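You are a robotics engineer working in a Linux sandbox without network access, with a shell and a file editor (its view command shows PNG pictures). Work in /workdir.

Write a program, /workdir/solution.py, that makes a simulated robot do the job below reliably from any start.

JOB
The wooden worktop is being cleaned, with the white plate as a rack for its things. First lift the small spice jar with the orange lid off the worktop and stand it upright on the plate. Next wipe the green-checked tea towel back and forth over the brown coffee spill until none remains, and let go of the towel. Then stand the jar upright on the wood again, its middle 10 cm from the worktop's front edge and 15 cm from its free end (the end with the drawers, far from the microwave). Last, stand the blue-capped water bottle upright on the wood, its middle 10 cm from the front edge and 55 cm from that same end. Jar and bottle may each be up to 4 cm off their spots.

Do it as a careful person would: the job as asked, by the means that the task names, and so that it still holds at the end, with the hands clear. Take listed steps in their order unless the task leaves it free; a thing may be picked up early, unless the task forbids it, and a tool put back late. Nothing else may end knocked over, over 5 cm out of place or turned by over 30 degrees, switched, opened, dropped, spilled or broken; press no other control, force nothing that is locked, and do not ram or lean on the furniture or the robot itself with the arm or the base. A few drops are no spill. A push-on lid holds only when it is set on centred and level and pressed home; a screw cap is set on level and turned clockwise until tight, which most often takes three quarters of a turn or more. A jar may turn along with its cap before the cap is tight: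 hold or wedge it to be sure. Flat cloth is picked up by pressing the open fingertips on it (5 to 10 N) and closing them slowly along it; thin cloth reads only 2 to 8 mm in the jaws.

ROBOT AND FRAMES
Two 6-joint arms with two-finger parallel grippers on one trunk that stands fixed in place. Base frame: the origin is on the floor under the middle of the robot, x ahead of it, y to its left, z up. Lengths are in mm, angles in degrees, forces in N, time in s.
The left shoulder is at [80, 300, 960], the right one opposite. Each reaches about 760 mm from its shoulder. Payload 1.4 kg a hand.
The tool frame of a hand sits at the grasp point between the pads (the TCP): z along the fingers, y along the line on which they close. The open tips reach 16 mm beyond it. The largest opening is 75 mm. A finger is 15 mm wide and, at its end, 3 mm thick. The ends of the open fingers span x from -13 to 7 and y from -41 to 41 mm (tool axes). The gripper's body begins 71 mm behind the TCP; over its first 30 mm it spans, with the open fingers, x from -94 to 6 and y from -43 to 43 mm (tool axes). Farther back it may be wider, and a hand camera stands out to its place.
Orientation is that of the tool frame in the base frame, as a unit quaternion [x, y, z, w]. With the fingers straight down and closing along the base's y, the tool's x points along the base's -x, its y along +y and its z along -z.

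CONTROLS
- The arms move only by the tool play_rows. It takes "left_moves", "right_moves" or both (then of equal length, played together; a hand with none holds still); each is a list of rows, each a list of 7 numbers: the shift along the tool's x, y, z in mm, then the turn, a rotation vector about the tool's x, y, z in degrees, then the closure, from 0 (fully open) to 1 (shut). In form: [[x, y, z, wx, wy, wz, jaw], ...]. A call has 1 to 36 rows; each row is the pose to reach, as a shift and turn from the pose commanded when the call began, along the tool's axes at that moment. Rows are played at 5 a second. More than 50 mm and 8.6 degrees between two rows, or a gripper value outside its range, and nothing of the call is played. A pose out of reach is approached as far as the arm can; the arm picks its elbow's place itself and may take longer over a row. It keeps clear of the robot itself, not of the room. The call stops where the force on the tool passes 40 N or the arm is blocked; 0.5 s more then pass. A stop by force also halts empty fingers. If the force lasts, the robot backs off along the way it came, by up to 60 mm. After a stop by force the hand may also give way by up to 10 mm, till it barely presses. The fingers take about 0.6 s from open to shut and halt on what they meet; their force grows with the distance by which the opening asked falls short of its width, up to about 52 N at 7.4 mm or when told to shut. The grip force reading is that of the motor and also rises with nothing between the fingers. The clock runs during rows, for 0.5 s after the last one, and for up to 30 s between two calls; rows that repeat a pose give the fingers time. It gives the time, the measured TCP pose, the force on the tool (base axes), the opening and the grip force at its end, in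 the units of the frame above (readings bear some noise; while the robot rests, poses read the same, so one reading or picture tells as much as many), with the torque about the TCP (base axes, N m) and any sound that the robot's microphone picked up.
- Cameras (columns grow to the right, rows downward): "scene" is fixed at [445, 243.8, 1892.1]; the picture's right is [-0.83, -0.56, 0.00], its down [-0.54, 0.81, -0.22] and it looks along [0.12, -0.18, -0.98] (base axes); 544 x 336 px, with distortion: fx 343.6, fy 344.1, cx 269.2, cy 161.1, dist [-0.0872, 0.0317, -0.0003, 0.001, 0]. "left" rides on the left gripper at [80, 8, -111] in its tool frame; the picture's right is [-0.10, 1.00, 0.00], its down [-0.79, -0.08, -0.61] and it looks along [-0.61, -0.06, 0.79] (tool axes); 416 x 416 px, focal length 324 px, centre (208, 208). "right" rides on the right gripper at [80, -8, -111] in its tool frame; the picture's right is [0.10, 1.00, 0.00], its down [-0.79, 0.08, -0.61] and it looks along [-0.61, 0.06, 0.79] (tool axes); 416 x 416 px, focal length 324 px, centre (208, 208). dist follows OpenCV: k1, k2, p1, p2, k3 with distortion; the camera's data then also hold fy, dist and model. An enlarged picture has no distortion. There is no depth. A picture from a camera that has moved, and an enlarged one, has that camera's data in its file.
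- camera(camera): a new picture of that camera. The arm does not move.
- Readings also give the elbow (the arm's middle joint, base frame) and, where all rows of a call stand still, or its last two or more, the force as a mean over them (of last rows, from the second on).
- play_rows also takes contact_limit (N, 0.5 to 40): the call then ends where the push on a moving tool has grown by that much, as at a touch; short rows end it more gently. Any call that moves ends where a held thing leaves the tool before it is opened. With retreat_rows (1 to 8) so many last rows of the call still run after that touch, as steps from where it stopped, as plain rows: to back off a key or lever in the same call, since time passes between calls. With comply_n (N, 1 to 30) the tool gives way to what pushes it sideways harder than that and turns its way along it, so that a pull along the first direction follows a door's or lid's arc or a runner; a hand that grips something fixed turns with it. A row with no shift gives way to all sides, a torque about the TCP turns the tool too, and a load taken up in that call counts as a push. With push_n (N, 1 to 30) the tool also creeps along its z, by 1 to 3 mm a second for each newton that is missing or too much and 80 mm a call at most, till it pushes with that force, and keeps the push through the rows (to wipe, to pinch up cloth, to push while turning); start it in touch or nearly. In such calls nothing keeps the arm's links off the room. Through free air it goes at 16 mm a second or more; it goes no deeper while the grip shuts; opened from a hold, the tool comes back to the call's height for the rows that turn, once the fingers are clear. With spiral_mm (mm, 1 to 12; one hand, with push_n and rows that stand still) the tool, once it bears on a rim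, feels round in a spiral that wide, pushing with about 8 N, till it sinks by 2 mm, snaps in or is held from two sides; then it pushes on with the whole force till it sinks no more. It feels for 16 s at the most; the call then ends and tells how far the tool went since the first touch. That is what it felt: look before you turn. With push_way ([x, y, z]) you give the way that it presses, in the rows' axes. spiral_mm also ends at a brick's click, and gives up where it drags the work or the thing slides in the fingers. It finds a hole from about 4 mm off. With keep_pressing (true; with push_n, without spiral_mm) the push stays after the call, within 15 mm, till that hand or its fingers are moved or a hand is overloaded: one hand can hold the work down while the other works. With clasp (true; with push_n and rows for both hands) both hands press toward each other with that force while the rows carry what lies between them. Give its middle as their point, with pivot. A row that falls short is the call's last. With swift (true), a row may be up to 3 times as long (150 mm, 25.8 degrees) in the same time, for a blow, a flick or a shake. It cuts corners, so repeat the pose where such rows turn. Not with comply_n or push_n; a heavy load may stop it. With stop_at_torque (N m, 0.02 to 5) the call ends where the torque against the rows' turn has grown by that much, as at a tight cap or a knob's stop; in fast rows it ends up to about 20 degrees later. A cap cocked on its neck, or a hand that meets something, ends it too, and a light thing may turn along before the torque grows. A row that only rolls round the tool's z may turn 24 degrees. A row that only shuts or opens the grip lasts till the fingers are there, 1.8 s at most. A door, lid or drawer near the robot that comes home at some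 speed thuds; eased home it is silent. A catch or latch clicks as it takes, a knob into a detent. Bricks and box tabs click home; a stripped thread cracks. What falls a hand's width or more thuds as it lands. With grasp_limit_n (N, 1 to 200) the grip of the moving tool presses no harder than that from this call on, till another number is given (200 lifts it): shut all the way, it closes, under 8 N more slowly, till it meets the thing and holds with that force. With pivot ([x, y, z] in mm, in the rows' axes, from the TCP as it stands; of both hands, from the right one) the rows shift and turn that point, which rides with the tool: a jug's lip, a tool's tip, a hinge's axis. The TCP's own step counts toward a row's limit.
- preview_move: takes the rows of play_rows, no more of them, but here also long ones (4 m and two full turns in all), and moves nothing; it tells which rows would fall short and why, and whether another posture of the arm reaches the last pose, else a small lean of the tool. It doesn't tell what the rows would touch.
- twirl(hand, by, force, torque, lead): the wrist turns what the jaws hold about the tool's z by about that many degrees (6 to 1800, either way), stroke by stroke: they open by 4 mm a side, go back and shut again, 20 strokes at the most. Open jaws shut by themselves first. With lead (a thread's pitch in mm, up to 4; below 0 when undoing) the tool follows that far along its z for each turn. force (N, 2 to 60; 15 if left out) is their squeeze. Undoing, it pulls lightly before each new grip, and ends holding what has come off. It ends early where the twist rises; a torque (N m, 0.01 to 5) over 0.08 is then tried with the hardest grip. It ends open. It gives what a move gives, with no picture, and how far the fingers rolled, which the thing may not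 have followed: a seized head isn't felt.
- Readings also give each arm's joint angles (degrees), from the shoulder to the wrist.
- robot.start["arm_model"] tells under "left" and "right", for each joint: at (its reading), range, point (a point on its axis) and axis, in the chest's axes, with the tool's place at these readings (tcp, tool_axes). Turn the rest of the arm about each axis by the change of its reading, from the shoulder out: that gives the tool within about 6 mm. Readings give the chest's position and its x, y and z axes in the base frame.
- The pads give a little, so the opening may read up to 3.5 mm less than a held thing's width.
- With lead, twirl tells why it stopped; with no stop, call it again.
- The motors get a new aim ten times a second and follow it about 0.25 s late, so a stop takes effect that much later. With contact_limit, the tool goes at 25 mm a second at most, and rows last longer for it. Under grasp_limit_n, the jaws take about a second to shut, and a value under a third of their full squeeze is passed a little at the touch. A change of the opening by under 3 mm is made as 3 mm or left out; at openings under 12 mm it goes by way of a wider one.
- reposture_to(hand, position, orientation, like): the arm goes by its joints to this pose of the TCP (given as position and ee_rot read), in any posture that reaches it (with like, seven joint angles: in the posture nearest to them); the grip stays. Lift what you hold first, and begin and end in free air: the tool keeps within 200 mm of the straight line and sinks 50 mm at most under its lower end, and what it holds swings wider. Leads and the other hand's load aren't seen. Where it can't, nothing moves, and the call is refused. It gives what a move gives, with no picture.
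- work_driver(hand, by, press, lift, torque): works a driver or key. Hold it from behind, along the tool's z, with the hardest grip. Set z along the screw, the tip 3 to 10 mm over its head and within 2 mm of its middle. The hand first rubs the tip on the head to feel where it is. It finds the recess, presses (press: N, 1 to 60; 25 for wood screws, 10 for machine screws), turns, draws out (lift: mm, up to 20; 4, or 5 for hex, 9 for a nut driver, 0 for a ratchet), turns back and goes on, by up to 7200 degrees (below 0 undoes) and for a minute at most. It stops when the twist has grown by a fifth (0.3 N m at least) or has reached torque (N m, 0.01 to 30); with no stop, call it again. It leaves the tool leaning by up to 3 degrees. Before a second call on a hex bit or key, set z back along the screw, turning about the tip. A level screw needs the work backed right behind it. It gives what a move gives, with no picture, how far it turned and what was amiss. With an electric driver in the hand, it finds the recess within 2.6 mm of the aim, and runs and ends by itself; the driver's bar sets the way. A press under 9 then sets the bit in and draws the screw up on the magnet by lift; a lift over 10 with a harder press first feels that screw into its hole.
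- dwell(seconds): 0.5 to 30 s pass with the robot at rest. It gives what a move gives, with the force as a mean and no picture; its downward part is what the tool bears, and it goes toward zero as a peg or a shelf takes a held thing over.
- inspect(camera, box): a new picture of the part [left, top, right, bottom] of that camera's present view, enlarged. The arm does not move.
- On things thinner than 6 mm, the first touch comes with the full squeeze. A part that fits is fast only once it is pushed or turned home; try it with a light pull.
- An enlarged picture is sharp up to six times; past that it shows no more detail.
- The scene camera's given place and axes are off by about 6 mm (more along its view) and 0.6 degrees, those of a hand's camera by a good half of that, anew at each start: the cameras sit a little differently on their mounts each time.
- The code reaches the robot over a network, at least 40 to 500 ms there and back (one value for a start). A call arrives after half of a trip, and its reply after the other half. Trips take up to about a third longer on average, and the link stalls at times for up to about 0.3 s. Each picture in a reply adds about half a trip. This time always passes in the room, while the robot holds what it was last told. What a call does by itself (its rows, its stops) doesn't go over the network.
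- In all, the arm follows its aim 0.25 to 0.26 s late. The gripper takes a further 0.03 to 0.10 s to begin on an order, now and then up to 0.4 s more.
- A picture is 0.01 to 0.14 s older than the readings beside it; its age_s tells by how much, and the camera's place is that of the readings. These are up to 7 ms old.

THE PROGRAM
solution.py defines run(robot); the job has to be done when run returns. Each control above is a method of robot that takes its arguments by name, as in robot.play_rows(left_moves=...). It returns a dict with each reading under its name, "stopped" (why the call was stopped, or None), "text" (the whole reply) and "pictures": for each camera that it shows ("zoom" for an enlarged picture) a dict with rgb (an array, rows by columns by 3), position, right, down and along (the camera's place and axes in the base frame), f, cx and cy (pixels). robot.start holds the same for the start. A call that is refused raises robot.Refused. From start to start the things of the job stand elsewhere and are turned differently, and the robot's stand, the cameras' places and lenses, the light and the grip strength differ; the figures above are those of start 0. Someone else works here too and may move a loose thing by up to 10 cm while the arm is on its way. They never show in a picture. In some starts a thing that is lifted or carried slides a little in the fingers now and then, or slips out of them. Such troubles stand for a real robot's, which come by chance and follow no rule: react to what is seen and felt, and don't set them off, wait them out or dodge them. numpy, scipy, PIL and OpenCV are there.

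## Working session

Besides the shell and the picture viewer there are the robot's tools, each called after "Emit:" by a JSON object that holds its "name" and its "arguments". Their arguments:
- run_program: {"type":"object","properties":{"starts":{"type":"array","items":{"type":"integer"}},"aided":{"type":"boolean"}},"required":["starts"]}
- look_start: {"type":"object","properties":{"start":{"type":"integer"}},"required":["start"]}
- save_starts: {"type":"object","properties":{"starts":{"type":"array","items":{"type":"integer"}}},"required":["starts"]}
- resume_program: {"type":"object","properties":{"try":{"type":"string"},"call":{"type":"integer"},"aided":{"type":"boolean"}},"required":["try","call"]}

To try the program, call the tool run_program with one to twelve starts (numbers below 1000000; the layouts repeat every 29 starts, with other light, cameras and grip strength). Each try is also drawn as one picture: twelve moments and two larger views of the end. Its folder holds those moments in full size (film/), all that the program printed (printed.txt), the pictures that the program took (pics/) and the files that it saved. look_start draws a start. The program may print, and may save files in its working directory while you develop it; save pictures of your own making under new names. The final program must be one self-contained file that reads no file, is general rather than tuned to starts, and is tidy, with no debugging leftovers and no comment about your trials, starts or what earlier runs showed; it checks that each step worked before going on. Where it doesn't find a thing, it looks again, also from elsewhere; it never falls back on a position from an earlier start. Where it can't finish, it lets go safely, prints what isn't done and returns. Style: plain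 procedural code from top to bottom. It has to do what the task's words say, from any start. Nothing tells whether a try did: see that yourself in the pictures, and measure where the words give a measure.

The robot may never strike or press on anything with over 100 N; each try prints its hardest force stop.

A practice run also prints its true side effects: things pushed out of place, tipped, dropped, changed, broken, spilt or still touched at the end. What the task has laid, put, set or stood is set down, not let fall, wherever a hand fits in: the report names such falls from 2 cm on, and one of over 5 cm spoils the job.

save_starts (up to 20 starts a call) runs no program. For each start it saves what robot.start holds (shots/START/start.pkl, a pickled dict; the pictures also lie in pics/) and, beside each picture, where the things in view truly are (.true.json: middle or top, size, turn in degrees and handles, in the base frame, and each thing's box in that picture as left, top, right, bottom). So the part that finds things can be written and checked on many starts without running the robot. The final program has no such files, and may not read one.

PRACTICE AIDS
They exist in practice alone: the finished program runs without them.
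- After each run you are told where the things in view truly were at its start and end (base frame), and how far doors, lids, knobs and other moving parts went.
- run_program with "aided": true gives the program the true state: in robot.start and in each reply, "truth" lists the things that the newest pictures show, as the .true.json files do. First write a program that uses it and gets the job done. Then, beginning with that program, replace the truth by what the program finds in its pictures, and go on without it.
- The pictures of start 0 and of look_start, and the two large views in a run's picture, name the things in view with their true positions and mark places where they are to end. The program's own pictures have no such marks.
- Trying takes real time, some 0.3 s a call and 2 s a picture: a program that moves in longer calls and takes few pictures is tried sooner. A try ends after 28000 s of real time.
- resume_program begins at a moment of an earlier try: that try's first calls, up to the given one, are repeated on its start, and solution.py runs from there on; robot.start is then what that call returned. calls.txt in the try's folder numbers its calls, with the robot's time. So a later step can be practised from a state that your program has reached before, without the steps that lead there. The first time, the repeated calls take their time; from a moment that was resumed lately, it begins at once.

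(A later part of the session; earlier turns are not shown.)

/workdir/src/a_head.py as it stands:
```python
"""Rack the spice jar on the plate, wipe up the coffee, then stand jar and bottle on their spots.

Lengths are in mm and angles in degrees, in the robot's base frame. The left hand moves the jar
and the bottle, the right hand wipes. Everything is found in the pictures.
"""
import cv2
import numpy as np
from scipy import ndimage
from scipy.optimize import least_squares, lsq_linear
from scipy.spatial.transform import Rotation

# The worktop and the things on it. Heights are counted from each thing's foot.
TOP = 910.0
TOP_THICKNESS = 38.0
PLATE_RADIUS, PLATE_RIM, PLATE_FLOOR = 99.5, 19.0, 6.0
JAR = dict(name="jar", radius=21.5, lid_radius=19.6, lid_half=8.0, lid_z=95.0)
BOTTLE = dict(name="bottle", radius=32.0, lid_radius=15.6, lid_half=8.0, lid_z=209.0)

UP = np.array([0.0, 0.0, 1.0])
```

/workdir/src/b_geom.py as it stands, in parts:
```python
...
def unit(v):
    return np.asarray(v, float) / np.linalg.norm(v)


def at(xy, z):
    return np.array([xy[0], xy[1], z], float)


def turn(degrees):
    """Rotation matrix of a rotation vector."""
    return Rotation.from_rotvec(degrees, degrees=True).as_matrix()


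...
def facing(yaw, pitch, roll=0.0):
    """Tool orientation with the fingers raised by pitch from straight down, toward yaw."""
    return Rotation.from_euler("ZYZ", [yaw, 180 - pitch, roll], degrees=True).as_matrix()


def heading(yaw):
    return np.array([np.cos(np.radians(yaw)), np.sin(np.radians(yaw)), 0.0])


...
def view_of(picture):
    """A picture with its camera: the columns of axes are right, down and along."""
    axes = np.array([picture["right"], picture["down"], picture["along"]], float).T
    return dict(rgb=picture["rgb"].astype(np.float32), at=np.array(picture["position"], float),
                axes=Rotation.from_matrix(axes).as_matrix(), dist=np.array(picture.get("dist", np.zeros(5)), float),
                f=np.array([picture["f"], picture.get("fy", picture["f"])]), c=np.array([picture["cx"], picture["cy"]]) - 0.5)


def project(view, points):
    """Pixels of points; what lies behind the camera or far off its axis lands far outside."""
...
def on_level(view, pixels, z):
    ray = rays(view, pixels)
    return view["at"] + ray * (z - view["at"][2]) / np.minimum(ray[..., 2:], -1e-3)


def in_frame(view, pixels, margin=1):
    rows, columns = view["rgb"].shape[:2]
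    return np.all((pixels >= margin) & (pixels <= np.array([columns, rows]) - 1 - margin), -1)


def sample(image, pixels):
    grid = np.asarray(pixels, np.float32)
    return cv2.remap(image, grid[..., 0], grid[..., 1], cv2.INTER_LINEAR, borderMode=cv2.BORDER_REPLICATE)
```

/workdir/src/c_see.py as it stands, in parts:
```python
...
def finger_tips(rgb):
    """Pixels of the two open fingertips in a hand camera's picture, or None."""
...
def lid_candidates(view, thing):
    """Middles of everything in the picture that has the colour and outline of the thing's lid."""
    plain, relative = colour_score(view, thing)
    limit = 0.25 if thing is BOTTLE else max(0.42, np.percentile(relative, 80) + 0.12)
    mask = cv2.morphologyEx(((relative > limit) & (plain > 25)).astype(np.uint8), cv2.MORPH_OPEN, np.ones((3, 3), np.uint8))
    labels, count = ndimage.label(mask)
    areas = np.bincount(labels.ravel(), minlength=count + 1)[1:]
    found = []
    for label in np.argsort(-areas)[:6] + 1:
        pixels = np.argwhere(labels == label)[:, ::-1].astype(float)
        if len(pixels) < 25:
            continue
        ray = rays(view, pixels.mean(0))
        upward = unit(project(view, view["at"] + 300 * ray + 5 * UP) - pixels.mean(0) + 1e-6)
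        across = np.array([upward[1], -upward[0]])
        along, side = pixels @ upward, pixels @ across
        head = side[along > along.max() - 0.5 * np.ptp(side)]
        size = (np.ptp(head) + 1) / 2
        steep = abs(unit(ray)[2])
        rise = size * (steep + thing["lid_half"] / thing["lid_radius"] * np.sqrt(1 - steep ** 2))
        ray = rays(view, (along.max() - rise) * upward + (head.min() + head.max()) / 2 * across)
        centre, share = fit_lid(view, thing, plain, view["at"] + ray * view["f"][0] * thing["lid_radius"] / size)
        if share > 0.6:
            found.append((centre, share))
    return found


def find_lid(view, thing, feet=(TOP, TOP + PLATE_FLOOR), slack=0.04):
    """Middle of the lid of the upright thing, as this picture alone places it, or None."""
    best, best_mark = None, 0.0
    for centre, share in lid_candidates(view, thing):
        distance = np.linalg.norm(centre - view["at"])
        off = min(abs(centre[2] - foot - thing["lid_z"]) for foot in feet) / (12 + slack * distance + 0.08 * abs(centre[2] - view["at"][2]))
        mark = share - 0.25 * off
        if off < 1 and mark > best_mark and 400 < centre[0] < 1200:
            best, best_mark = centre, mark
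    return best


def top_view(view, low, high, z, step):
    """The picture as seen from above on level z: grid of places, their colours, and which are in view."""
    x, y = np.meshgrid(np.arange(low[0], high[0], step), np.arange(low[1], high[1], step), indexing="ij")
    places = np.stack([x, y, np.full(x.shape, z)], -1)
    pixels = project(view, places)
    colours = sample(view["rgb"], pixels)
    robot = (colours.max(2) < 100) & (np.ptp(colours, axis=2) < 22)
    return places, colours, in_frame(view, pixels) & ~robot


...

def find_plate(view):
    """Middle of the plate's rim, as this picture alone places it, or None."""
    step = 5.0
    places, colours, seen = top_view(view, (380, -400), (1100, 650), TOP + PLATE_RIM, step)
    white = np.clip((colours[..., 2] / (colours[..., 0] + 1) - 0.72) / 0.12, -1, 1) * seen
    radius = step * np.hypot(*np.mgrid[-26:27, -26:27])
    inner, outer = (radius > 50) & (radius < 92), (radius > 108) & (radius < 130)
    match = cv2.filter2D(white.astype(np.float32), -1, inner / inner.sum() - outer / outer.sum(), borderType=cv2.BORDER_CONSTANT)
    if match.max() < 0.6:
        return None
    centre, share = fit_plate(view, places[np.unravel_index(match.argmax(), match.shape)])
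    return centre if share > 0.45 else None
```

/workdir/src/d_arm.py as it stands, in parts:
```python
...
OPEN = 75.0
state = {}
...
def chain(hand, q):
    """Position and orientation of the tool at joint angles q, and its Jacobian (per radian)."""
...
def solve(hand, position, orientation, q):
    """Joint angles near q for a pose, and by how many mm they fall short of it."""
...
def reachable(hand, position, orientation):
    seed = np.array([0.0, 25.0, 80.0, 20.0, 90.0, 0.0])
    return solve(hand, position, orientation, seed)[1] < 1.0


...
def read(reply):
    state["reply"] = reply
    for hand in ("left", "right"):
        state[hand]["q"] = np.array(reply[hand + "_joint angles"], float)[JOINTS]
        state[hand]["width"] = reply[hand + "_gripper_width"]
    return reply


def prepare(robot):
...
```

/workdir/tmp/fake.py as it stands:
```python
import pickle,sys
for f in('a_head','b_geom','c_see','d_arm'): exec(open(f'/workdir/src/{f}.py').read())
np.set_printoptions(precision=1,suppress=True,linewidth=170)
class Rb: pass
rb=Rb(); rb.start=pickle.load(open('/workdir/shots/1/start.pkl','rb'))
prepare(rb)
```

View /workdir/tmp/v.png

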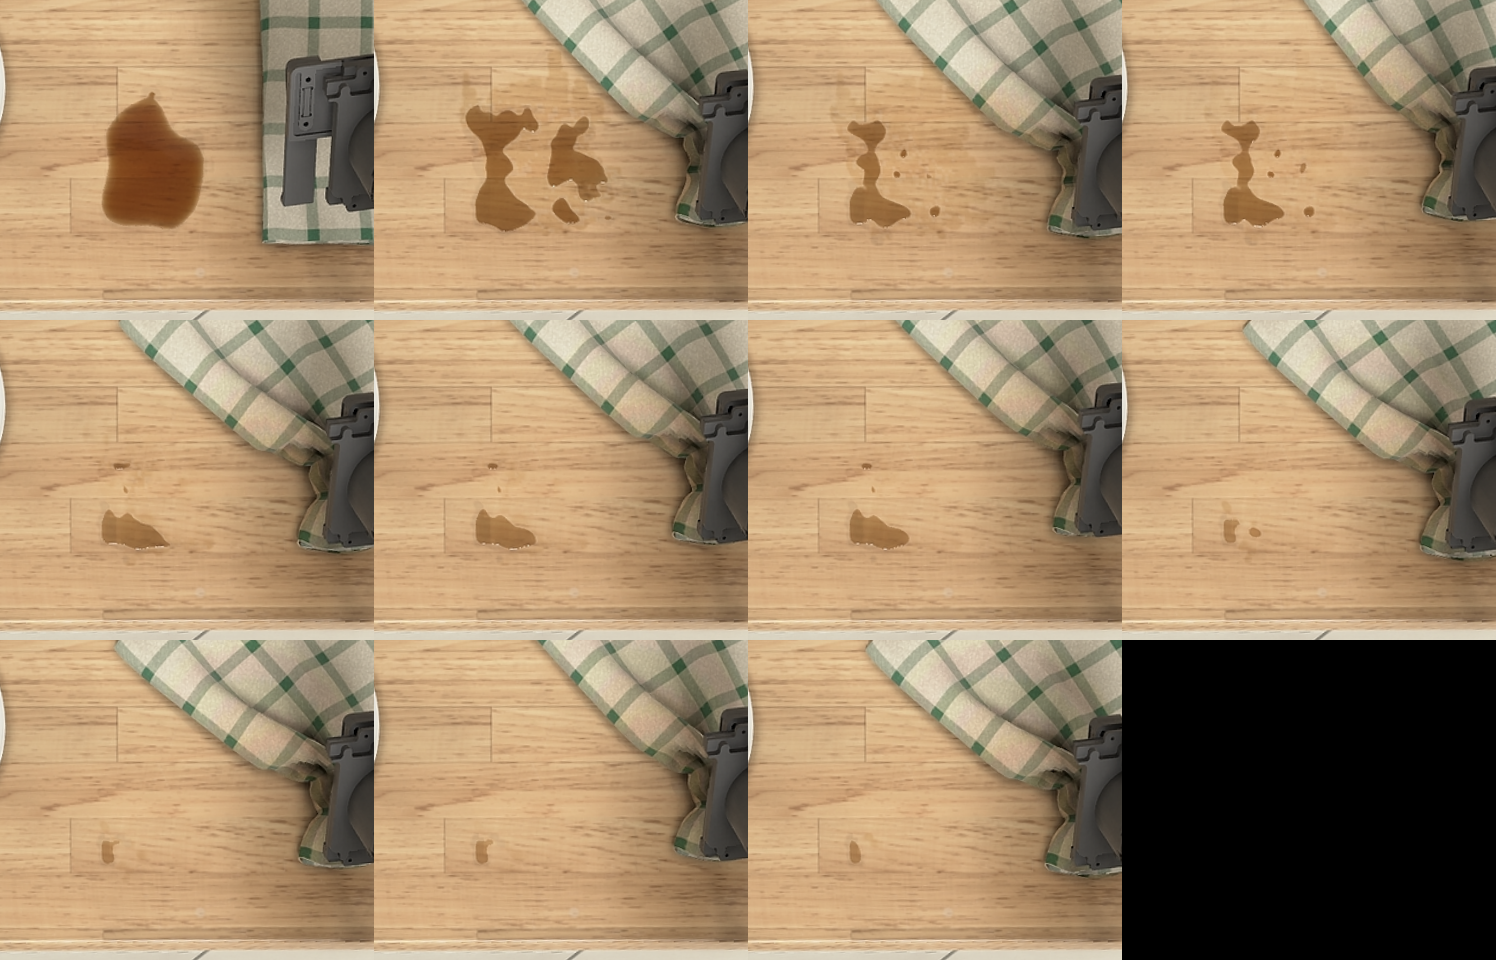

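```bash
cd /workdir && python3 - <<'EOF'
import pickle,json,sys
sys.path.insert(0,'tmp')
for f in('a_head','b_geom','c_see'): exec(open(f'src/{f}.py').read())
np.set_printoptions(precision=2,suppress=True,linewidth=200)
# colour statistics relative to wood in the scene pictures
for s in range(0,40,2):
    d=pickle.load(open(f'shots/{s}/start.pkl','rb')); v=view_of(d['pictures']['scene'])
    T={x['name']:x for x in json.load(open(f'shots/{s}/pics/000_scene.true.json'))['things']}
    if 'counter worktop' not in T: print(s,'no top'); continue
    fr=T['counter worktop']['top'][0]-308; en=T['counter worktop']['top'][1]+850
    pl,c,seen=top_view(v,(fr,en-900),(fr+400,en),910,3)
    wood=np.median(c[seen],0); L=np.log((c+4)/(wood+4))
    def reg(x0,x1,y0,y1): return L[seen&(pl[...,0]>fr+x0)&(pl[...,0]<fr+x1)&(pl[...,1]>en+y0)&(pl[...,1]<en+y1)]
    t=reg(70,290,-840,-690); sp=reg(85,115,-595,-570); w=reg(20,350,-100,-20)
    f=lambda a,q:np.percentile(a,q) if len(a) else 0
    print(s,wood,'towel g',f(t[:,1]-t[:,0],[10,50,80,95]),'b-g',f(t[:,2]-t[:,1],[5,95]),'spill',np.median(sp,0),'wood g',f(w[:,1]-w[:,0],[1,99]),'b',f(w[:,2]-w[:,0],[1,99]))
EOF
```

```text
0 [199.53 169.88 137.28] towel g [0.13 0.16 0.18 0.24] b-g [0.11 0.16] spill [-0.53 -0.97 -1.47] wood g [-0.06  0.02] b [-0.11  0.03]
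2 [246.65 198.09 148.46] towel g [0.14 0.2  0.22 0.25] b-g [0.09 0.22] spill [-0.47 -0.91 -1.39] wood g [-0.07  0.05] b [-0.11  0.06]
4 [192.75 166.63 137.15] towel g [0.14 0.16 0.18 0.25] b-g [0.11 0.17] spill [-0.51 -0.89 -1.23] wood g [-0.07  0.02] b [-0.11  0.05]
6 [199.44 169.81 131.78] towel g [0.13 0.16 0.18 0.27] b-g [0.1  0.16] spill [-0.5  -0.93 -1.47] wood g [-0.06  0.02] b [-0.12  0.03]
8 [204.17 177.47 138.7 ] towel g [0.13 0.15 0.18 0.25] b-g [0.1  0.16] spill [-0.5  -0.94 -1.44] wood g [-0.07 -0.  ] b [-0.13 -0.02]
10 [194.8  169.5  142.25] towel g [0.12 0.14 0.16 0.19] b-g [0.11 0.15] spill [-0.55 -0.89 -1.  ] wood g 0 b 0
12 [184.16 151.74 112.28] towel g [0.13 0.15 0.18 0.26] b-g [0.1  0.17] spill [-0.53 -0.96 -1.52] wood g [-0.07  0.04] b [-0.13  0.1 ]
14 [187.08 156.27 119.89] towel g [0.14 0.16 0.17 0.2 ] b-g [0.14 0.17] spill [-0.55 -0.92 -1.05] wood g [-0.06  0.02] b [-0.09  0.03]
16 [194.26 165.8  131.66] towel g [0.13 0.16 0.18 0.25] b-g [0.1  0.17] spill [-0.55 -0.98 -1.48] wood g [-0.08  0.02] b [-0.13  0.02]
18 [195.26 165.74 131.3 ] towel g [0.13 0.15 0.18 0.25] b-g [0.1  0.16] spill [-0.53 -0.93 -1.25] wood g [-0.08  0.02] b [-0.14  0.04]
20 [221.74 184.44 147.07] towel g [0.14 0.16 0.18 0.25] b-g [0.1  0.18] spill [-0.51 -0.9  -1.24] wood g [-0.06  0.02] b [-0.1   0.03]
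22 [186.98 156.21 122.82] towel g [0.13 0.16 0.18 0.25] b-g [0.09 0.17] spill [-0.48 -0.89 -1.37] wood g [-0.07  0.02] b [-0.14  0.01]
24 [214.89 173.81 126.66] towel g [0.13 0.17 0.18 0.24] b-g [0.09 0.19] spill [-0.5  -0.91 -1.41] wood g [-0.07  0.06] b [-0.14  0.17]
26 [199.33 166.99 129.78] towel g [0.14 0.16 0.18 0.23] b-g [0.11 0.16] spill [-0.49 -0.91 -1.42] wood g [-0.06  0.02] b [-0.1   0.02]
28 [194.5  165.56 128.05] towel g [0.13 0.16 0.18 0.23] b-g [0.12 0.17] spill [-0.57 -1.   -1.34] wood g [-0.06  0.03] b [-0.09  0.04]
30 [204.28 168.44 124.34] towel g [0.13 0.16 0.18 0.25] b-g [0.1  0.17] spill [-0.49 -0.92 -1.44] wood g [-0.07  0.02] b [-0.13  0.03]
32 [209.62 183.86 153.31] towel g [0.12 0.15 0.17 0.23] b-g [0.1  0.16] spill [0.19 0.32 0.5 ] wood g [-0.06  0.07] b [-0.09  0.16]
34 [186.15 157.77 134.23] towel g [0.13 0.15 0.18 0.25] b-g [0.11 0.16] spill [-0.48 -0.87 -1.17] wood g [-0.06  0.15] b [-0.1   0.37]
36 [229.73 195.3  151.59] towel g [0.14 0.16 0.17 0.2 ] b-g [0.12 0.18] spill [-0.51 -0.89 -1.1 ] wood g [-0.06  0.16] b [-0.08  0.41]
38 [188.12 160.82 128.68] towel g [0.13 0.15 0.18 0.23] b-g [0.11 0.16] spill [-0.51 -0.94 -1.42] wood g [-0.07  0.01] b [-0.13  0.02]
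```

```bash
cd /workdir && ls runs/009_start1/film && python3 - <<'EOF'
import cv2,glob,numpy as np
fs=sorted(glob.glob('runs/009_start1/film/*.png')); print([cv2.imread(f).shape for f in fs][-3:])
cv2.imwrite('tmp/v.png',np.hstack([cv2.resize(cv2.imread(f),None,fx=1.3,fy=1.3) for f in fs[-2:]]))
EOF
```

```text
00_0s.png
01_5s.png
02_22s.png
03_29s.png
04_37s.png
05_46s.png
06_61s.png
07_69s.png
08_77s.png
09_84s.png
10_97s.png
11_101s.png
[(400, 640, 3), (400, 640, 3), (400, 640, 3)]
```

View /workdir/tmp/v.png

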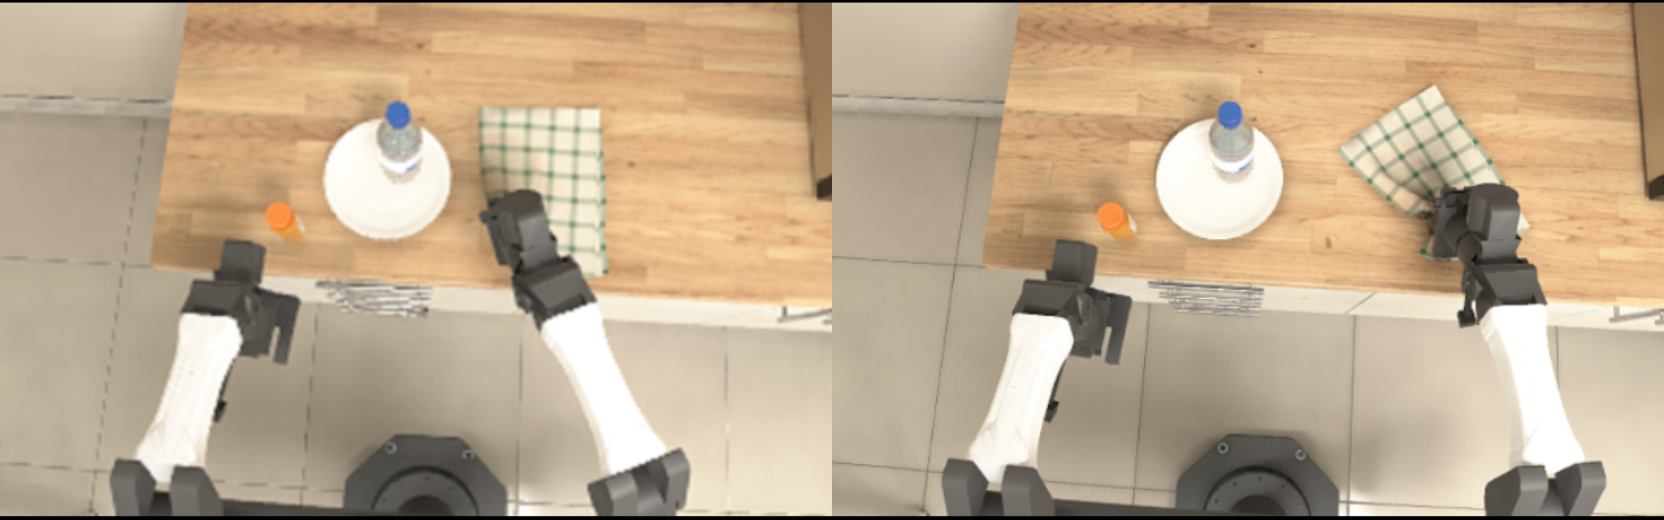

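```bash
cd /workdir && python3 - <<'EOF'
s=open('src/c_see.py').read()
a=s.index("def find_lid(view"); b=s.index("def top_view(")
s=s[:a]+s[b:]
s=s.replace('''        if share > 0.6:
            found.append((centre, share))
    return found
''','''        red, green, blue = sample(view["rgb"], project(view, centre)[None, None])[0, 0]
        if share > 0.6 and (thing is BOTTLE or green - blue < 0.54 * (red - blue)):
            found.append((share, centre))
    return [centre for _, centre in sorted(found, key=lambda item: -item[0])]
''')
s=s.replace('''def find_plate(view):
    """Middle of the plate's rim, as this picture alone places it, or None."""''','''def plate_candidates(view):
    """The middle of the plate's rim, if the picture shows it well."""''')
s=s.replace('''    if match.max() < 0.6:
        return None
''','''    if match.max() < 0.6:
        return []
''')
s=s.replace('''    return centre if share > 0.45 else None
''','''    return [centre] if share > 0.45 and unit(view["at"] - centre)[2] > 0.4 else []
''')
s+='''

def find_edge(view, axis, inward, span):
    """Where the wood ends along a base axis (the wood lying on the side inward), or None."""
    rgb = cv2.GaussianBlur(view["rgb"], (0, 0), 1.0)
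    warmth = (rgb[..., 0] - rgb[..., 2]) / (rgb.sum(2) + 30)
    levels = np.arange(250.0, 800.0, 1.5)[::inward]
    points = np.zeros((len(levels), 100, 3))
    points[..., axis], points[..., 1 - axis] = levels[:, None], np.linspace(*span, 100)
    side_shows = inward * (levels - view["at"][axis]) > 0
    points[..., 2] = np.where(side_shows, TOP - TOP_THICKNESS, TOP)[:, None]
    pixels = project(view, points)
    colours, score = sample(rgb, pixels), sample(warmth, pixels)
    seen = in_frame(view, pixels) & ndimage.minimum_filter1d(colours.max(2) > 85, 7, axis=0)
    rise = np.clip(score[10:] - score[:-10], -0.1, 0.1) * (seen[10:] & seen[:-10])
    beyond = np.minimum(np.arange(len(rise)) + 25, len(levels) - 1)
    votes = np.minimum(rise, np.where(seen[beyond], score[beyond] - score[:-10], 0.1)).clip(-0.1).sum(1)
    if votes.max() < 1.2:
        return None
    near = abs(np.arange(len(votes)) - votes.argmax()) < 10
    return float(np.average(levels[5:-5], weights=near * np.maximum(votes - 0.5 * votes.max(), 0)))


def in_shade_of(view, places, centre, radius, height):
    """Which places an upright cylinder hides from the camera."""
    reach = (view["at"][:2] - places[..., :2]) * min(1.0, height / (view["at"][2] - TOP))
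    share = np.clip(((centre - places[..., :2]) * reach).sum(-1) / ((reach ** 2).sum(-1) + 1e-6), 0, 1)
    return np.linalg.norm(places[..., :2] + share[..., None] * reach - centre, axis=-1) < radius


def tints(view, low, high, z, step, blocks):
    """A top view whose colours are logarithms relative to the wood, without what the blocks hide."""
    places, colours, seen = top_view(view, low, high, z, step)
    seen = ndimage.binary_erosion(seen, iterations=int(4 / step) + 1, border_value=1)
    for block in blocks:
        seen &= ~in_shade_of(view, places, *block)
    colours = np.log(colours + 4)
    warmth = colours[..., 0] - colours[..., 2]
    wood = seen & (warmth > 0.24) & (warmth < 0.75)
    if wood.sum() * step ** 2 < 3000:
        return places, 0 * colours, seen & False
    return places, colours - np.median(colours[wood], 0), seen


def largest_patch(mask, weights):
    labels, count = ndimage.label(mask)
    return (labels == 1 + np.argmax(ndimage.sum(weights, labels, range(1, count + 1)))) if count else mask


def find_towel(view, front, blocks):
    """The places on a grid of 3 mm, and which of them the towel is seen to cover."""
    places, tint, seen = tints(view, (front, -700), (front + 500, 300), TOP + 4, 3.0, blocks)
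    red, green, blue = cv2.split(cv2.GaussianBlur(tint, (0, 0), 0.7))
    pale = seen & (green - red > 0.085)
    stripes = ndimage.binary_opening(pale & (green - red > 0.17) & (2 * green - red - blue > 0.07), np.ones((2, 2)))
    cloth = ndimage.binary_closing(pale & ndimage.binary_dilation(stripes, iterations=15), iterations=3)
    cloth = largest_patch(ndimage.binary_opening(cloth, iterations=3), stripes)
    return places, ndimage.binary_fill_holes(cloth) & ((cloth & stripes).sum() > 60)


def find_spill(view, front, blocks):
    """Places covered by the pool of coffee."""
    places, tint, seen = tints(view, (front + 8, -500), (front + 350, 400), TOP, 2.0, blocks)
    brown = seen & (tint[..., 1] - tint[..., 0] < -0.2) & (tint[..., 0] < -0.2)
    brown = ndimage.binary_opening(brown, iterations=2)
    return places[largest_patch(brown, brown)][:, :2]
'''
open('src/c_see.py','w').write(s)
EOF
cat > src/e_track.py <<'EOF'


# ---------------------------------------------------------------- keeping track of things
# One Kalman filter holds the errors of the joints and cameras and the places of the things,
# so that every picture of a thing also calibrates the camera that took it.

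SLOTS = dict(left=np.r_[0:12], right=np.r_[12:24], scene=np.r_[24:30], jar=np.r_[30:32], bottle=np.r_[32:34], plate=np.r_[34:36])
FINGER_TIPS = np.array([[4.2, -39.4, 16.0], [4.2, 39.4, 16.0]])


def begin_tracking():
    hand = [2.5] * 6 + [3.0] * 3 + [0.4] * 3
    state.update(belief=np.zeros(36), doubt=np.diag(np.square(2 * hand + [7.0] * 3 + [0.6] * 3 + [1.0] * 6)),
                 known=set(), held=None, views=[])


def place(thing):
    return state["belief"][SLOTS[thing["name"]]].copy()


def set_place(thing, xy, spread, belief=None, doubt=None):
    slots = SLOTS[thing["name"]]
    belief, doubt = (state["belief"], state["doubt"]) if belief is None else (belief, doubt)
    belief[slots], doubt[slots], doubt[:, slots] = xy[:2], 0, 0
    doubt[slots, slots] = spread ** 2


def floor_at(xy):
    """Height of what a thing stands on there: the plate or the wood."""
    on_plate = "plate" in state["known"] and np.linalg.norm(xy[:2] - place(PLATE)) < PLATE["radius"]
    return TOP + PLATE_FLOOR * on_plate


def corrected(view, belief=None):
    """The view with its camera where the filter believes it to be."""
    error = (state["belief"] if belief is None else belief)[SLOTS[view["camera"]]]
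    position, axes = view["at"], view["axes"]
    if view["camera"] != "scene":
        (p0, r0), (p1, r1, _) = view["tool"], chain(view["camera"], view["q"] + error[:6])
        position, axes = p1 + r1 @ r0.T @ (position - p0), r1 @ r0.T @ axes
    return dict(view, at=position + axes @ error[-6:-3], axes=axes @ turn(error[-3:]))


def weigh(miss, slots, belief, doubt):
    """The belief and doubt after a measurement whose scaled residual is miss(belief), and its surprise."""
    guess = belief
    for _ in range(3):
        residual, slope = miss(guess), np.zeros((len(miss(guess)), len(belief)))
        for slot in slots:
            slope[:, slot] = (residual - miss(guess + 0.01 * (np.arange(len(belief)) == slot))) / 0.01
        news = residual + slope @ (guess - belief)
        spread = slope @ doubt @ slope.T + np.eye(len(news))
        surprise = news @ np.linalg.solve(spread, news)
        spread += np.eye(len(news)) * max(0.0, surprise / 6 - 1)
        gain = doubt @ slope.T @ np.linalg.inv(spread)
        guess = belief + gain @ news
    return guess, doubt - gain @ slope @ doubt, surprise


def accept(belief, doubt):
    state.update(belief=belief, doubt=(doubt + doubt.T) / 2)
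    for hand in ("left", "right"):
        arm, offsets = state[hand], belief[SLOTS[hand][:6]]
        arm.update(aim=arm["aim"] + offsets - arm["offsets"], offsets=offsets)


def track_fingers(view):
    tips = finger_tips(view["rgb"]) if state[view["camera"]]["width"] > OPEN - 1 else None
    if tips is None:
        return

    def miss(belief):
        position, orientation, _ = chain(view["camera"], view["q"] + belief[SLOTS[view["camera"]][:6]])
        return (tips - project(corrected(view, belief), position + FINGER_TIPS @ orientation.T)).ravel() / 1.5
    belief, doubt, surprise = weigh(miss, SLOTS[view["camera"]][6:], state["belief"], state["doubt"])
    if surprise < 15:
        accept(belief, doubt)


def track(view, thing):
    """Look for the upright thing in the view and learn from it; says whether it was found."""
    seen_from = corrected(view)
    slots = np.r_[SLOTS[view["camera"]], SLOTS[thing["name"]]]
    candidates = plate_candidates(seen_from) if thing is PLATE else lid_candidates(seen_from, thing)
    for moved in (False, True) if thing["name"] in state["known"] else (True,):
        for centre in candidates:
            belief, doubt = state["belief"].copy(), state["doubt"].copy()
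            if moved:
                set_place(thing, centre, 200.0, belief, doubt)
            z = (TOP if thing is PLATE else floor_at(belief[slots[-2:]])) + thing["mark_z"]
            seen = (centre - seen_from["at"]) @ seen_from["axes"]

            def miss(guess):
                camera = corrected(view, guess)
                expected = (at(guess[slots[-2:]], z) - camera["at"]) @ camera["axes"]
                aside = (unit(seen) - unit(expected))[:2] / (0.003 + 0.4 / np.linalg.norm(seen))
                return np.r_[aside, np.log(np.linalg.norm(seen) / np.linalg.norm(expected)) / thing["size_error"]]
            belief, doubt, surprise = weigh(miss, slots, belief, doubt)
            if surprise < (7 if moved else 30) and 400 < belief[slots[-2]] < 1150:
                accept(belief, doubt)
                state["known"].add(thing["name"])
                return True
    return False


def snap(camera, box=None):
    """A new picture, or an enlarged part of one, with the arm's pose as read."""
    robot = state["robot"]
    picture = robot.inspect(camera=camera, box=box)["pictures"]["zoom"] if box else robot.camera(camera=camera)["pictures"][camera]
    view = dict(view_of(picture), camera=camera)
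    if camera != "scene":
        view.update(q=state[camera]["q"], tool=chain(camera, state[camera]["q"])[:2])
    return view


def look(camera, things=(PLATE, JAR, BOTTLE)):
    """Take a picture and track the things in it; gives the names of those that it shows."""
    view = state["view"] = snap(camera)
    if camera != "scene":
        joints = SLOTS[camera][:6]
        state["doubt"][joints, joints] += 0.08 ** 2
        track_fingers(view)
    return {thing["name"] for thing in things if thing is not state["held"] and track(view, thing)}


def blocks(margin=0.0, without=None):
    """The standing things as cylinders: middle, radius and height."""
    return [(place(thing), thing["radius"] + margin, thing["height"] + margin) for thing in (PLATE, JAR, BOTTLE)
            if thing["name"] in state["known"] and thing is not without and thing is not state["held"]]
EOF
python3 - <<'EOF'
s=open('/workdir/src/a_head.py').read()
a=s.index("PLATE_RADIUS,"); b=s.index("UP =")
s=s[:a]+'''PLATE_FLOOR = 6.0
PLATE = dict(name="plate", radius=99.5, height=20.0, mark_z=19.0, size_error=0.04)
JAR = dict(name="jar", radius=21.5, height=103.0, mark_z=95.0, size_error=0.05, lid_radius=18.8, lid_half=8.0)
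BOTTLE = dict(name="bottle", radius=32.0, height=217.0, mark_z=209.0, size_error=0.08, lid_radius=14.9, lid_half=8.0)

'''+s[b:]
open('/workdir/src/a_head.py','w').write(s)
s=open('/workdir/src/c_see.py').read().replace("PLATE_RADIUS",'PLATE["radius"]').replace("PLATE_RIM",'PLATE["mark_z"]')
open('/workdir/src/c_see.py','w').write(s)
EOF
cat > tmp/ttrack.py <<'EOF'
import pickle,sys,time,json
sys.path.insert(0,'tmp')
for f in('a_head','b_geom','c_see','d_arm','e_track'): exec(open(f'/workdir/src/{f}.py').read())
from viz import sheet
np.set_printoptions(precision=1,suppress=True,linewidth=170)
class Rb: pass
ims=[]
for s in(0,2,11,12):
    L=pickle.load(open(f'runs/007_start{s}/log.pkl','rb')); T={x['name']:x for x in L[0][1]['truth']}
    t={k:np.array(T[n]['centre'][:2]) for k,n in(('jar','spice jar'),('bottle','water bottle'),('plate','side plate'))}
    fr=T['counter worktop']['top'][0]-308; en=T['counter worktop']['top'][1]+850
    rb=Rb(); rb.start=L[0][1]; prepare(rb); begin_tracking(); views=[]; t0=time.time()
    for tag,r in [('s',dict(pictures=dict(scene=L[0][1]['pictures']['scene'])))]+L[1:]:
        if 'left_position' in r: read(r)
        for c in r.get('pictures',{}):
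            if c=='zoom': continue
            rb.camera=lambda camera:r
            got=look(c); views.append(state['view'])
            if len(sys.argv)>1 and s==int(sys.argv[1]): print(c,sorted(got),*[place(x)-t[x['name']] for x in(JAR,BOTTLE,PLATE)],state['left']['offsets'])
    print(s,'err',*[place(x)-t[x['name']] for x in(JAR,BOTTLE,PLATE)],state['belief'][:30],round(time.time()-t0,1))
    f=[find_edge(corrected(v),0,1,(-350,400)) for v in views]; e=[find_edge(corrected(v),1,-1,(fr+20,fr+400)) for v in views]
    print(' front',[None if x is None else round(x-fr) for x in f]); print(' end',[None if x is None else round(x-en) for x in e])
    for v in views:
        w=corrected(v); sp=find_spill(w,fr,blocks(10)); pl,m=find_towel(w,fr,blocks(10))
        if v['camera']!='left' or len(sp)>800: print('  ',v['camera'],'spill',len(sp)*4,(sp.min(0)-[fr,en],sp.max(0)-[fr,en]) if len(sp) else '','towel',m.sum()*9,(pl[m].min(0)[:2]-[fr,en],pl[m].max(0)[:2]-[fr,en]) if m.any() else '')
EOF
python3 tmp/ttrack.py 2
```

```text
0 err [2.3 0.1] [ 1.9 -0.7] [ 5.5 -0.2] [ 0.9 -0.1  0.3  0.2  2.7  1.7  0.5 -3.7 -5.8 -0.1  0.2  0.4 -0.5 -0.4  0.7  2.1 -1.2  0.1 -4.1 -0.7 -4.6  0.  -0.1 -0.2  3.6  0.6 -4.7 -0.   0.3 -0.1] 2.8
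 front [7, 7, -5, -6, -5, -3, None, 0, -9, -5, None, None, None, None, None, None, -8, -3, 0, 0, -1]
 end [-4, -4, -1, -5, 0, None, None, None, -4, None, None, None, None, None, None, None, None, -17, -5, -20, None]
   scene spill 4644 (array([  64., -614.]), array([ 152., -546.])) towel 54657 (array([  42., -862.]), array([ 324., -658.]))
   scene spill 4644 (array([  64., -614.]), array([ 152., -546.])) towel 55170 (array([  42., -862.]), array([ 324., -658.]))
   left spill 4536 (array([  56., -610.]), array([ 144., -544.])) towel 31338 (array([  54., -853.]), array([ 321., -652.]))
   right spill 4316 (array([  52., -626.]), array([ 136., -558.])) towel 56916 (array([  30., -874.]), array([ 333., -670.]))
   right spill 4616 (array([  58., -618.]), array([ 146., -550.])) towel 47790 (array([  33., -850.]), array([ 342., -667.]))
   right spill 4756 (array([  58., -616.]), array([ 150., -546.])) towel 21582 (array([  42., -751.]), array([ 327., -667.]))
   right spill 4872 (array([  58., -618.]), array([ 148., -548.])) towel 23922 (array([  42., -769.]), array([ 327., -667.]))
   right spill 4732 (array([  56., -614.]), array([ 146., -544.])) towel 0 
scene ['bottle', 'jar', 'plate'] [-2.4  3. ] [-2.9  3. ] [-0.4  4.5] [0. 0. 0. 0. 0. 0.]
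scene ['bottle', 'jar', 'plate'] [-3.3  2.4] [-4.3  2.7] [-1.7  4. ] [0. 0. 0. 0. 0. 0.]
left ['bottle', 'jar'] [-0.7  1.4] [-0.8  2.1] [1.6 3.2] [ 0.9  0.2  0.7  1.2  0.8 -1.5]
left ['plate'] [-4.   3.7] [-3.9  4. ] [-2.3  3.4] [ 1.1 -0.6  0.7  2.1  1.3 -1.3]
left ['bottle', 'jar', 'plate'] [-4.1  2.9] [-4.2  2.7] [-2.   1.9] [-0.1 -0.4  0.8  1.7  0.2 -2.6]
left ['bottle', 'jar', 'plate'] [-5.2  3.4] [-5.7  3.1] [-3.   2.4] [-0.3 -0.3  0.4  2.2  0.2 -3.1]
left ['bottle', 'jar', 'plate'] [-5.3  2.8] [-5.4  2.6] [-2.6  2. ] [-0.2  0.1 -0.1  2.6  0.2 -2.9]
left ['jar', 'plate'] [-3.8  3.8] [-3.8  3. ] [-0.5  3.3] [-0.1  0.4 -0.4  2.7  0.3 -3. ]
left [] [-3.7  3.8] [-3.6  3. ] [-0.4  3.3] [-0.1  0.4 -0.4  2.6  0.3 -3.1]
left ['bottle', 'jar'] [-4.3  4. ] [-4.5  3.2] [-1.1  3.5] [-0.1  0.2  0.2  2.4  0.2 -3.2]
left ['bottle', 'jar'] [-5.1  3.5] [-5.1  2.9] [-1.8  3. ] [-0.   0.2  0.2  2.5  0.2 -3.1]
left ['bottle', 'jar'] [-5.1  3.4] [-4.9  2.7] [-1.8  2.9] [-0.   0.3  0.2  2.5  0.2 -3.1]
left ['bottle', 'jar'] [-4.5  4.2] [-4.1  3.2] [-1.1  3.7] [-0.3  0.4  0.1  2.5  0.3 -3.3]
left ['bottle', 'plate'] [-1.4  3.2] [1.2 1.6] [2.8 2.4] [-0.2  1.3 -0.8  3.   0.3 -3.3]
left ['bottle', 'plate'] [-2.5 -0.2] [-0.2 -0.4] [ 2.  -0.2] [ 0.6  1.2 -0.7  3.   0.5 -2.6]
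left ['bottle'] [-1.2  1.5] [1.8 0.4] [3.6 1.7] [ 0.3  1.1 -0.6  2.8  0.5 -2.9]
right [] [-1.2  1.5] [1.8 0.4] [3.6 1.7] [ 0.3  1.1 -0.6  2.8  0.5 -2.9]
right ['bottle'] [-1.1  2.6] [2.2 1.8] [4.  3.1] [ 0.2  1.1 -0.6  2.8  0.5 -3. ]
right ['bottle', 'jar', 'plate'] [-0.7  4.1] [2.5 3.8] [4.3 5. ] [ 0.   1.1 -0.6  2.8  0.5 -3. ]
right ['bottle', 'jar'] [-0.7  4.2] [2.7 3.9] [4.3 5.1] [ 0.   1.1 -0.6  2.8  0.5 -3. ]
right [] [-0.7  4.2] [2.7 3.9] [4.3 5.1] [ 0.   1.1 -0.6  2.8  0.5 -3. ]
2 err [-0.7  4.2] [2.7 3.9] [4.3 5.1] [ 0.   1.1 -0.6  2.8  0.5 -3.  -5.3  2.1  2.9 -0.1  0.2  0.1  0.3 -0.1  0.7  1.5  2.3 -1.3 -4.1  0.5 -4.8 -0.  -0.2 -0.1 -0.4 -0.5 -0.5  0.1  0.  -0.1] 2.8
 front [4, 5, -12, -12, -10, 26, None, None, -11, -7, None, None, None, None, None, None, -6, -6, -3, -3, -3]
 end [5, 4, -266, -260, None, -190, -233, -224, None, -249, -247, -242, -251, None, None, None, None, None, 20, 101, None]
   scene spill 4720 (array([  62., -610.]), array([ 150., -542.])) towel 55323 (array([  42., -858.]), array([ 327., -651.]))
   scene spill 4712 (array([  62., -610.]), array([ 150., -542.])) towel 56115 (array([  39., -858.]), array([ 327., -651.]))
   left spill 3312 (array([  46., -604.]), array([ 114., -540.])) towel 24669 (array([  27., -840.]), array([ 219., -648.]))
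   left spill 3208 (array([  48., -594.]), array([ 122., -534.])) towel 20214 (array([  36., -795.]), array([ 294., -636.]))
   left spill 4628 (array([  48., -610.]), array([ 136., -542.])) towel 38583 (array([  33., -846.]), array([ 312., -651.]))
   right spill 4316 (array([  54., -622.]), array([ 142., -556.])) towel 55809 (array([  33., -870.]), array([ 333., -666.]))
   right spill 4608 (array([  54., -616.]), array([ 144., -548.])) towel 50832 (array([  33., -867.]), array([ 330., -663.]))
   right spill 4848 (array([  56., -616.]), array([ 146., -548.])) towel 34893 (array([  51., -819.]), array([ 324., -663.]))
   right spill 4932 (array([  56., -618.]), array([ 146., -550.])) towel 35073 (array([  51., -840.]), array([ 324., -666.]))
   right spill 4844 (array([  56., -618.]), array([ 146., -548.])) towel 20205 (array([  60., -762.]), array([ 321., -666.]))
11 err [-0.1  4.5] [-1.1  5.4] [2.6 3.4] [ 0.1 -0.  -0.   0.8  1.2 -1.8 -0.   2.8  4.3 -0.   0.2  0.2 -0.5  0.3 -0.3  0.8 -0.8  0.8 -2.8  2.5 -0.7 -0.2 -0.1 -0.1  1.1  0.9 -3.7 -0.2 -0.2  0.1] 3.0
 front [3, 3, -6, -5, -3, None, None, None, -4, -1, None, None, None, None, None, None, -4, -2, 0, 1, 1]
 end [None, None, 5, None, 3, -128, -173, -165, None, 4, None, -198, -166, None, None, None, None, 74, 75, None, None]
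   scene spill 4664 (array([  60., -612.]), array([ 150., -544.])) towel 47781 (array([  39., -862.]), array([ 324., -655.]))
   scene spill 4668 (array([  60., -612.]), array([ 148., -544.])) towel 49437 (array([  39., -862.]), array([ 324., -655.]))
   left spill 3656 (array([  54., -604.]), array([ 132., -542.])) towel 25956 (array([  57., -856.]), array([ 303., -652.]))
   left spill 3268 (array([  54., -604.]), array([ 126., -538.])) towel 28530 (array([ 123., -847.]), array([ 318., -643.]))
   left spill 4952 (array([  60., -612.]), array([ 150., -542.])) towel 29007 (array([  99., -859.]), array([ 333., -655.]))
   left spill 3328 (array([  64., -610.]), array([ 152., -546.])) towel 21033 (array([ 156., -865.]), array([ 336., -658.]))
   right spill 4588 (array([  54., -618.]), array([ 142., -552.])) towel 56628 (array([  36., -868.]), array([ 336., -664.]))
   right spill 4600 (array([  60., -614.]), array([ 148., -546.])) towel 46287 (array([  39., -847.]), array([ 342., -661.]))
   right spill 4808 (array([  60., -614.]), array([ 150., -546.])) towel 17406 (array([  99., -745.]), array([ 327., -661.]))
   right spill 4872 (array([  60., -618.]), array([ 150., -548.])) towel 20268 (array([  93., -769.]), array([ 327., -664.]))
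   right spill 4848 (array([  60., -614.]), array([ 150., -544.])) towel 0 
12 err [2.1 4.5] [469.  582.8] [5.7 3.9] [-0.3 -0.3  0.6 -0.2  0.3 -0.9 -0.3 -1.9  2.7 -0.   0.2  0.  -0.3 -0.5  0.7 -0.6 -0.5 -2.5  2.2  2.  -0.1 -0.3  0.1  0.1 -0.5  0.1 -0.3 -0.1  0.1 -0.2] 2.7
 front [4, 4, -2, 0, -2, 3, None, None, -2, -1, None, None, None, 6, None, None, -1, 1, 2, 2, 2]
 end [3, 3, 4, -209, 3, -137, -187, -180, None, -196, -185, -154, -164, None, None, None, None, 0, 6, 133, None]
   scene spill 4808 (array([  64., -612.]), array([ 152., -544.])) towel 54963 (array([  42., -865.]), array([ 333., -658.]))
   scene spill 4792 (array([  64., -612.]), array([ 152., -544.])) towel 55593 (array([  45., -865.]), array([ 333., -658.]))
   left spill 4880 (array([  66., -614.]), array([ 156., -542.])) towel 42462 (array([  51., -862.]), array([ 345., -655.]))
   left spill 4060 (array([  66., -612.]), array([ 158., -546.])) towel 46989 (array([  51., -874.]), array([ 354., -661.]))
   left spill 3812 (array([  68., -606.]), array([ 158., -544.])) towel 31491 (array([ 126., -877.]), array([ 357., -658.]))
   right spill 4444 (array([  58., -620.]), array([ 144., -554.])) towel 57771 (array([  39., -868.]), array([ 345., -664.]))
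   right spill 4568 (array([  64., -614.]), array([ 152., -546.])) towel 44352 (array([  45., -829.]), array([ 351., -661.]))
   right spill 4784 (array([  66., -614.]), array([ 156., -546.])) towel 16398 (array([  72., -736.]), array([ 339., -661.]))
   right spill 4928 (array([  64., -616.]), array([ 156., -548.])) towel 22734 (array([  57., -769.]), array([ 336., -661.]))
   right spill 4744 (array([  66., -614.]), array([ 154., -546.])) towel 0 
```

```bash
cd /workdir && python3 - <<'EOF'
s=open('src/c_see.py').read()
a=s.index("def find_edge("); b=s.index("def in_shade_of(")
s=s[:a]+s[b:]
a=s.index("def tints(")
s=s[:a]+'''def edge_votes(view, levels, axis, inward, span, blocks):
    """How much the picture favours wood beginning at each level along a base axis, on the side inward."""
    rgb = cv2.GaussianBlur(view["rgb"], (0, 0), 1.0)
    points = np.zeros((len(levels), 100, 3))
    points[..., axis], points[..., 1 - axis] = levels[:, None], np.linspace(*span, 100)
    side_shows = inward * (levels - view["at"][axis]) > 0
    points[..., 2] = np.where(side_shows, TOP - TOP_THICKNESS, TOP)[:, None]
    pixels = project(view, points)
    colours = sample(rgb, pixels)
    warmth = (colours[..., 0] - colours[..., 2]) / (colours.sum(2) + 30)
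    seen = in_frame(view, pixels) & ndimage.minimum_filter1d(colours.max(2) > 85, 7, axis=0)
    for block in blocks:
        seen &= ~in_shade_of(view, on_level(view, pixels, TOP), *block)
    outside, inside, beyond = (np.clip(np.arange(len(levels)) + inward * k, 0, len(levels) - 1) for k in (-5, 5, 25))
    rise = np.minimum(warmth[inside], np.where(seen[beyond], warmth[beyond], 1)) - warmth[outside]
    return (np.clip(rise, -0.1, 0.1) * (seen[inside] & seen[outside])).sum(1)


def find_edge(views, axis, inward, span, blocks):
    """Where the worktop ends along a base axis, or None."""
    levels = np.arange(250.0, 800.0, 1.5)
    votes = sum(edge_votes(view, levels, axis, inward, span, blocks) for view in views)
    near = abs(levels - levels[votes.argmax()]) < 20
    if votes.max() < max(2.0, 2 * votes[~near].max()):
        return None
    return float(np.average(levels, weights=near * np.maximum(votes - 0.5 * votes.max(), 0)))


'''+s[a:]
open('src/c_see.py','w').write(s)
s=open('src/a_head.py').read().replace("TOP_THICKNESS = 38.0","TOP_THICKNESS = 40.0"); open('src/a_head.py','w').write(s)
s=open('src/e_track.py').read()
s=s.replace('''            if moved:
                set_place(thing, centre, 200.0, belief, doubt)
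''','''            if moved:
                set_place(thing, centre, 200.0, belief, doubt)
''')
s=s.replace('''            if surprise < (7 if moved else 30) and 400 < belief[slots[-2]] < 1150:
''','''            likely = thing["name"] not in state["known"] or np.linalg.norm(belief[slots[-2:]] - place(thing)) < 170
            if surprise < (7 if moved else 30) and likely and 400 < belief[slots[-2]] < 1150:
''')
open('src/e_track.py','w').write(s)
s=open('tmp/ttrack.py').read()
a=s.index("    f=[find_edge"); 
s=s[:a]+'''    W=[corrected(v) for v in views]
    for sub in(W,W[2:5],W[:1]):
        f=find_edge(sub,0,1,(-350,400),blocks(12)); e=find_edge(sub,1,-1,(fr+20,fr+400),blocks(12)); print('   ',f and round(f-fr,1),e and round(e-en,1))
'''
open('tmp/ttrack.py','w').write(s)
EOF
python3 tmp/ttrack.py 12 | cut -c1-150
cat > tmp/t2.py <<'EOF'
exec(open('tmp/fake.py').read())
h='right'
for pitch,roll in((42,0),(45,0),(45,30),(48,30),(48,45),(50,45),(52,55),(54,65)):
    for r in range(600,760,2):
        tip=at(state[h]['pivot'],0)+heading(25)*r; tip[2]=917; R=facing(25,pitch,roll)
        if not reachable(h,tip-16*R[:,2],R): break
    print(pitch,roll,'tip radial',r,'cam z',(tip-16*R[:,2]+R@[80,-8,-111])[2].round(),'body',(tip-16*R[:,2]+R@[6,-43,-71])[2].round())
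h='left'
for z in(980,1010,1050,1100):
  out=[]
  for pitch in(35,45,55,65,80,95):
    ok=[r for r in range(200,800,10) if reachable(h,np.array([60+r,300.,z]),facing(0,pitch))]
    out.append((pitch,ok[0],ok[-1]) if ok else None)
  print(z,out)
EOF
python3 tmp/t2.py
```

```text
0 err [2.3 0.1] [ 1.9 -0.7] [ 5.5 -0.2] [ 0.9 -0.1  0.3  0.2  2.7  1.7  0.5 -3.7 -5.8 -0.1  0.2  0.4 -0.5 -0.4  0.7  2.1 -1.2  0.1 -4.1 -0.7 -4.6  0. 
    -0.5 -3.1
    -3.8 -1.4
    6.3 -4.0
2 err [-0.7  4.2] [2.7 3.9] [4.3 5.1] [ 0.   1.1 -0.6  2.8  0.5 -3.  -5.3  2.1  2.9 -0.1  0.2  0.1  0.3 -0.1  0.7  1.5  2.3 -1.3 -4.1  0.5 -4.8 -0.  -
    -4.0 4.1
    -8.9 3.3
    4.4 4.5
11 err [-0.1  4.5] [-1.1  5.4] [2.6 3.4] [ 0.1 -0.  -0.   0.8  1.2 -1.8 -0.   2.8  4.3 -0.   0.2  0.2 -0.5  0.3 -0.3  0.8 -0.8  0.8 -2.8  2.5 -0.7 -0.
    0.3 3.5
    -2.0 4.1
    2.8 None
scene ['bottle', 'jar', 'plate'] [2.7 6.6] [2.6 6.6] [3.8 7.3] [0. 0. 0. 0. 0. 0.]
scene ['bottle', 'jar', 'plate'] [2.6 6.4] [2.5 6.6] [3.7 7.2] [0. 0. 0. 0. 0. 0.]
left ['jar', 'plate'] [2.7 5.4] [2.6 5.7] [4.  6.2] [-0.1 -0.  -0.   0.1  0.7 -0.4]
left ['bottle', 'plate'] [1.1 4.3] [1.5 4.7] [2.8 3.8] [-0.  -0.5 -0.1  0.7  0.6 -0.1]
left ['bottle', 'jar', 'plate'] [3.9 3.3] [3.8 3.5] [6.  2.3] [-0.6 -0.  -0.2  0.2 -0.  -0.8]
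left ['bottle', 'jar', 'plate'] [2.7 2.3] [2.2 3.6] [5.6 1.7] [-0.1  0.2 -0.5  0.3  0.3 -0.5]
left ['bottle', 'jar', 'plate'] [3.4 2.3] [2.6 3.5] [6.6 1.2] [-0.2  0.3 -0.6  0.2  0.2 -0.7]
left ['bottle', 'jar', 'plate'] [2.5 2.6] [1.9 3.7] [5.9 1.6] [-0.1  0.2 -0.6  0.3  0.2 -0.8]
left ['bottle'] [1.1 2.1] [0.5 3.6] [4.7 1.2] [-0.  -0.2  0.1  0.   0.2 -0.6]
left ['jar'] [1.2 2.2] [0.7 3.6] [4.8 1.2] [-0.  -0.2  0.3 -0.1  0.2 -0.6]
left ['jar'] [1.4 2. ] [0.9 3.3] [5.2 1. ] [-0.  -0.3  0.6 -0.3  0.2 -0.7]
left ['jar'] [1.5 1.7] [1.1 3.1] [5.4 0.7] [-0.1 -0.2  0.8 -0.3  0.2 -0.7]
left ['jar'] [1.3 1.6] [0.8 3.1] [5.1 0.7] [-0.1 -0.2  0.6 -0.2  0.2 -0.7]
left ['bottle', 'plate'] [1.3 1.5] [0.8 3. ] [5.4 0.3] [-0.1 -0.3  0.6 -0.3  0.2 -0.7]
left ['bottle'] [1.2 1.1] [0.7 2.9] [ 5.3 -0. ] [ 0.  -0.4  0.6 -0.3  0.3 -0.7]
left ['bottle'] [1.2 1.7] [0.5 3.3] [5.3 0.6] [-0.1 -0.3  0.7 -0.3  0.3 -0.8]
right [] [1.2 1.7] [0.5 3.3] [5.3 0.6] [-0.1 -0.3  0.7 -0.3  0.3 -0.8]
right ['plate'] [1.2 1.1] [0.3 2.8] [5.1 0.1] [-0.  -0.3  0.7 -0.3  0.3 -0.8]
right ['bottle', 'jar', 'plate'] [1.7 3.7] [1.6 5.2] [5.8 2.8] [-0.3 -0.3  0.7 -0.3  0.3 -0.8]
right ['jar', 'plate'] [1.6 2.2] [1.4 3.4] [4.8 1.5] [-0.1 -0.3  0.6 -0.2  0.3 -0.9]
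right ['plate'] [1.8 3.3] [2.  4.4] [5.2 2.8] [-0.2 -0.3  0.6 -0.2  0.3 -0.9]
12 err [1.8 3.3] [2.  4.4] [5.2 2.8] [-0.2 -0.3  0.6 -0.2  0.3 -0.9 -0.3 -1.9  2.7 -0.   0.2  0.  -0.3 -0.5  0.5 -0.4 -0.4 -2.4  2.2  2.1 -0.1 -0.2  0
    2.3 1.9
    -0.0 2.1
    4.3 1.9
42 0 tip radial 646 cam z 958.0 body 978.0
45 0 tip radial 660 cam z 950.0 body 974.0
45 30 tip radial 666 cam z 955.0 body 960.0
48 30 tip radial 678 cam z 948.0 body 955.0
48 45 tip radial 684 cam z 956.0 body 949.0
50 45 tip radial 692 cam z 951.0 body 946.0
52 55 tip radial 706 cam z 954.0 body 940.0
54 65 tip radial 718 cam z 958.0 body 935.0
980 [(35, 200, 570), (45, 200, 620), (55, 200, 670), (65, 200, 710), (80, 230, 750), (95, 350, 770)]
1010 [(35, 200, 560), (45, 200, 610), (55, 200, 650), (65, 200, 690), (80, 210, 740), (95, 320, 770)]
1050 [(35, 200, 530), (45, 200, 580), (55, 200, 630), (65, 200, 680), (80, 200, 730), (95, 240, 760)]
1100 [(35, 200, 490), (45, 200, 540), (55, 200, 600), (65, 200, 650), (80, 200, 710), (95, 210, 750)]
```

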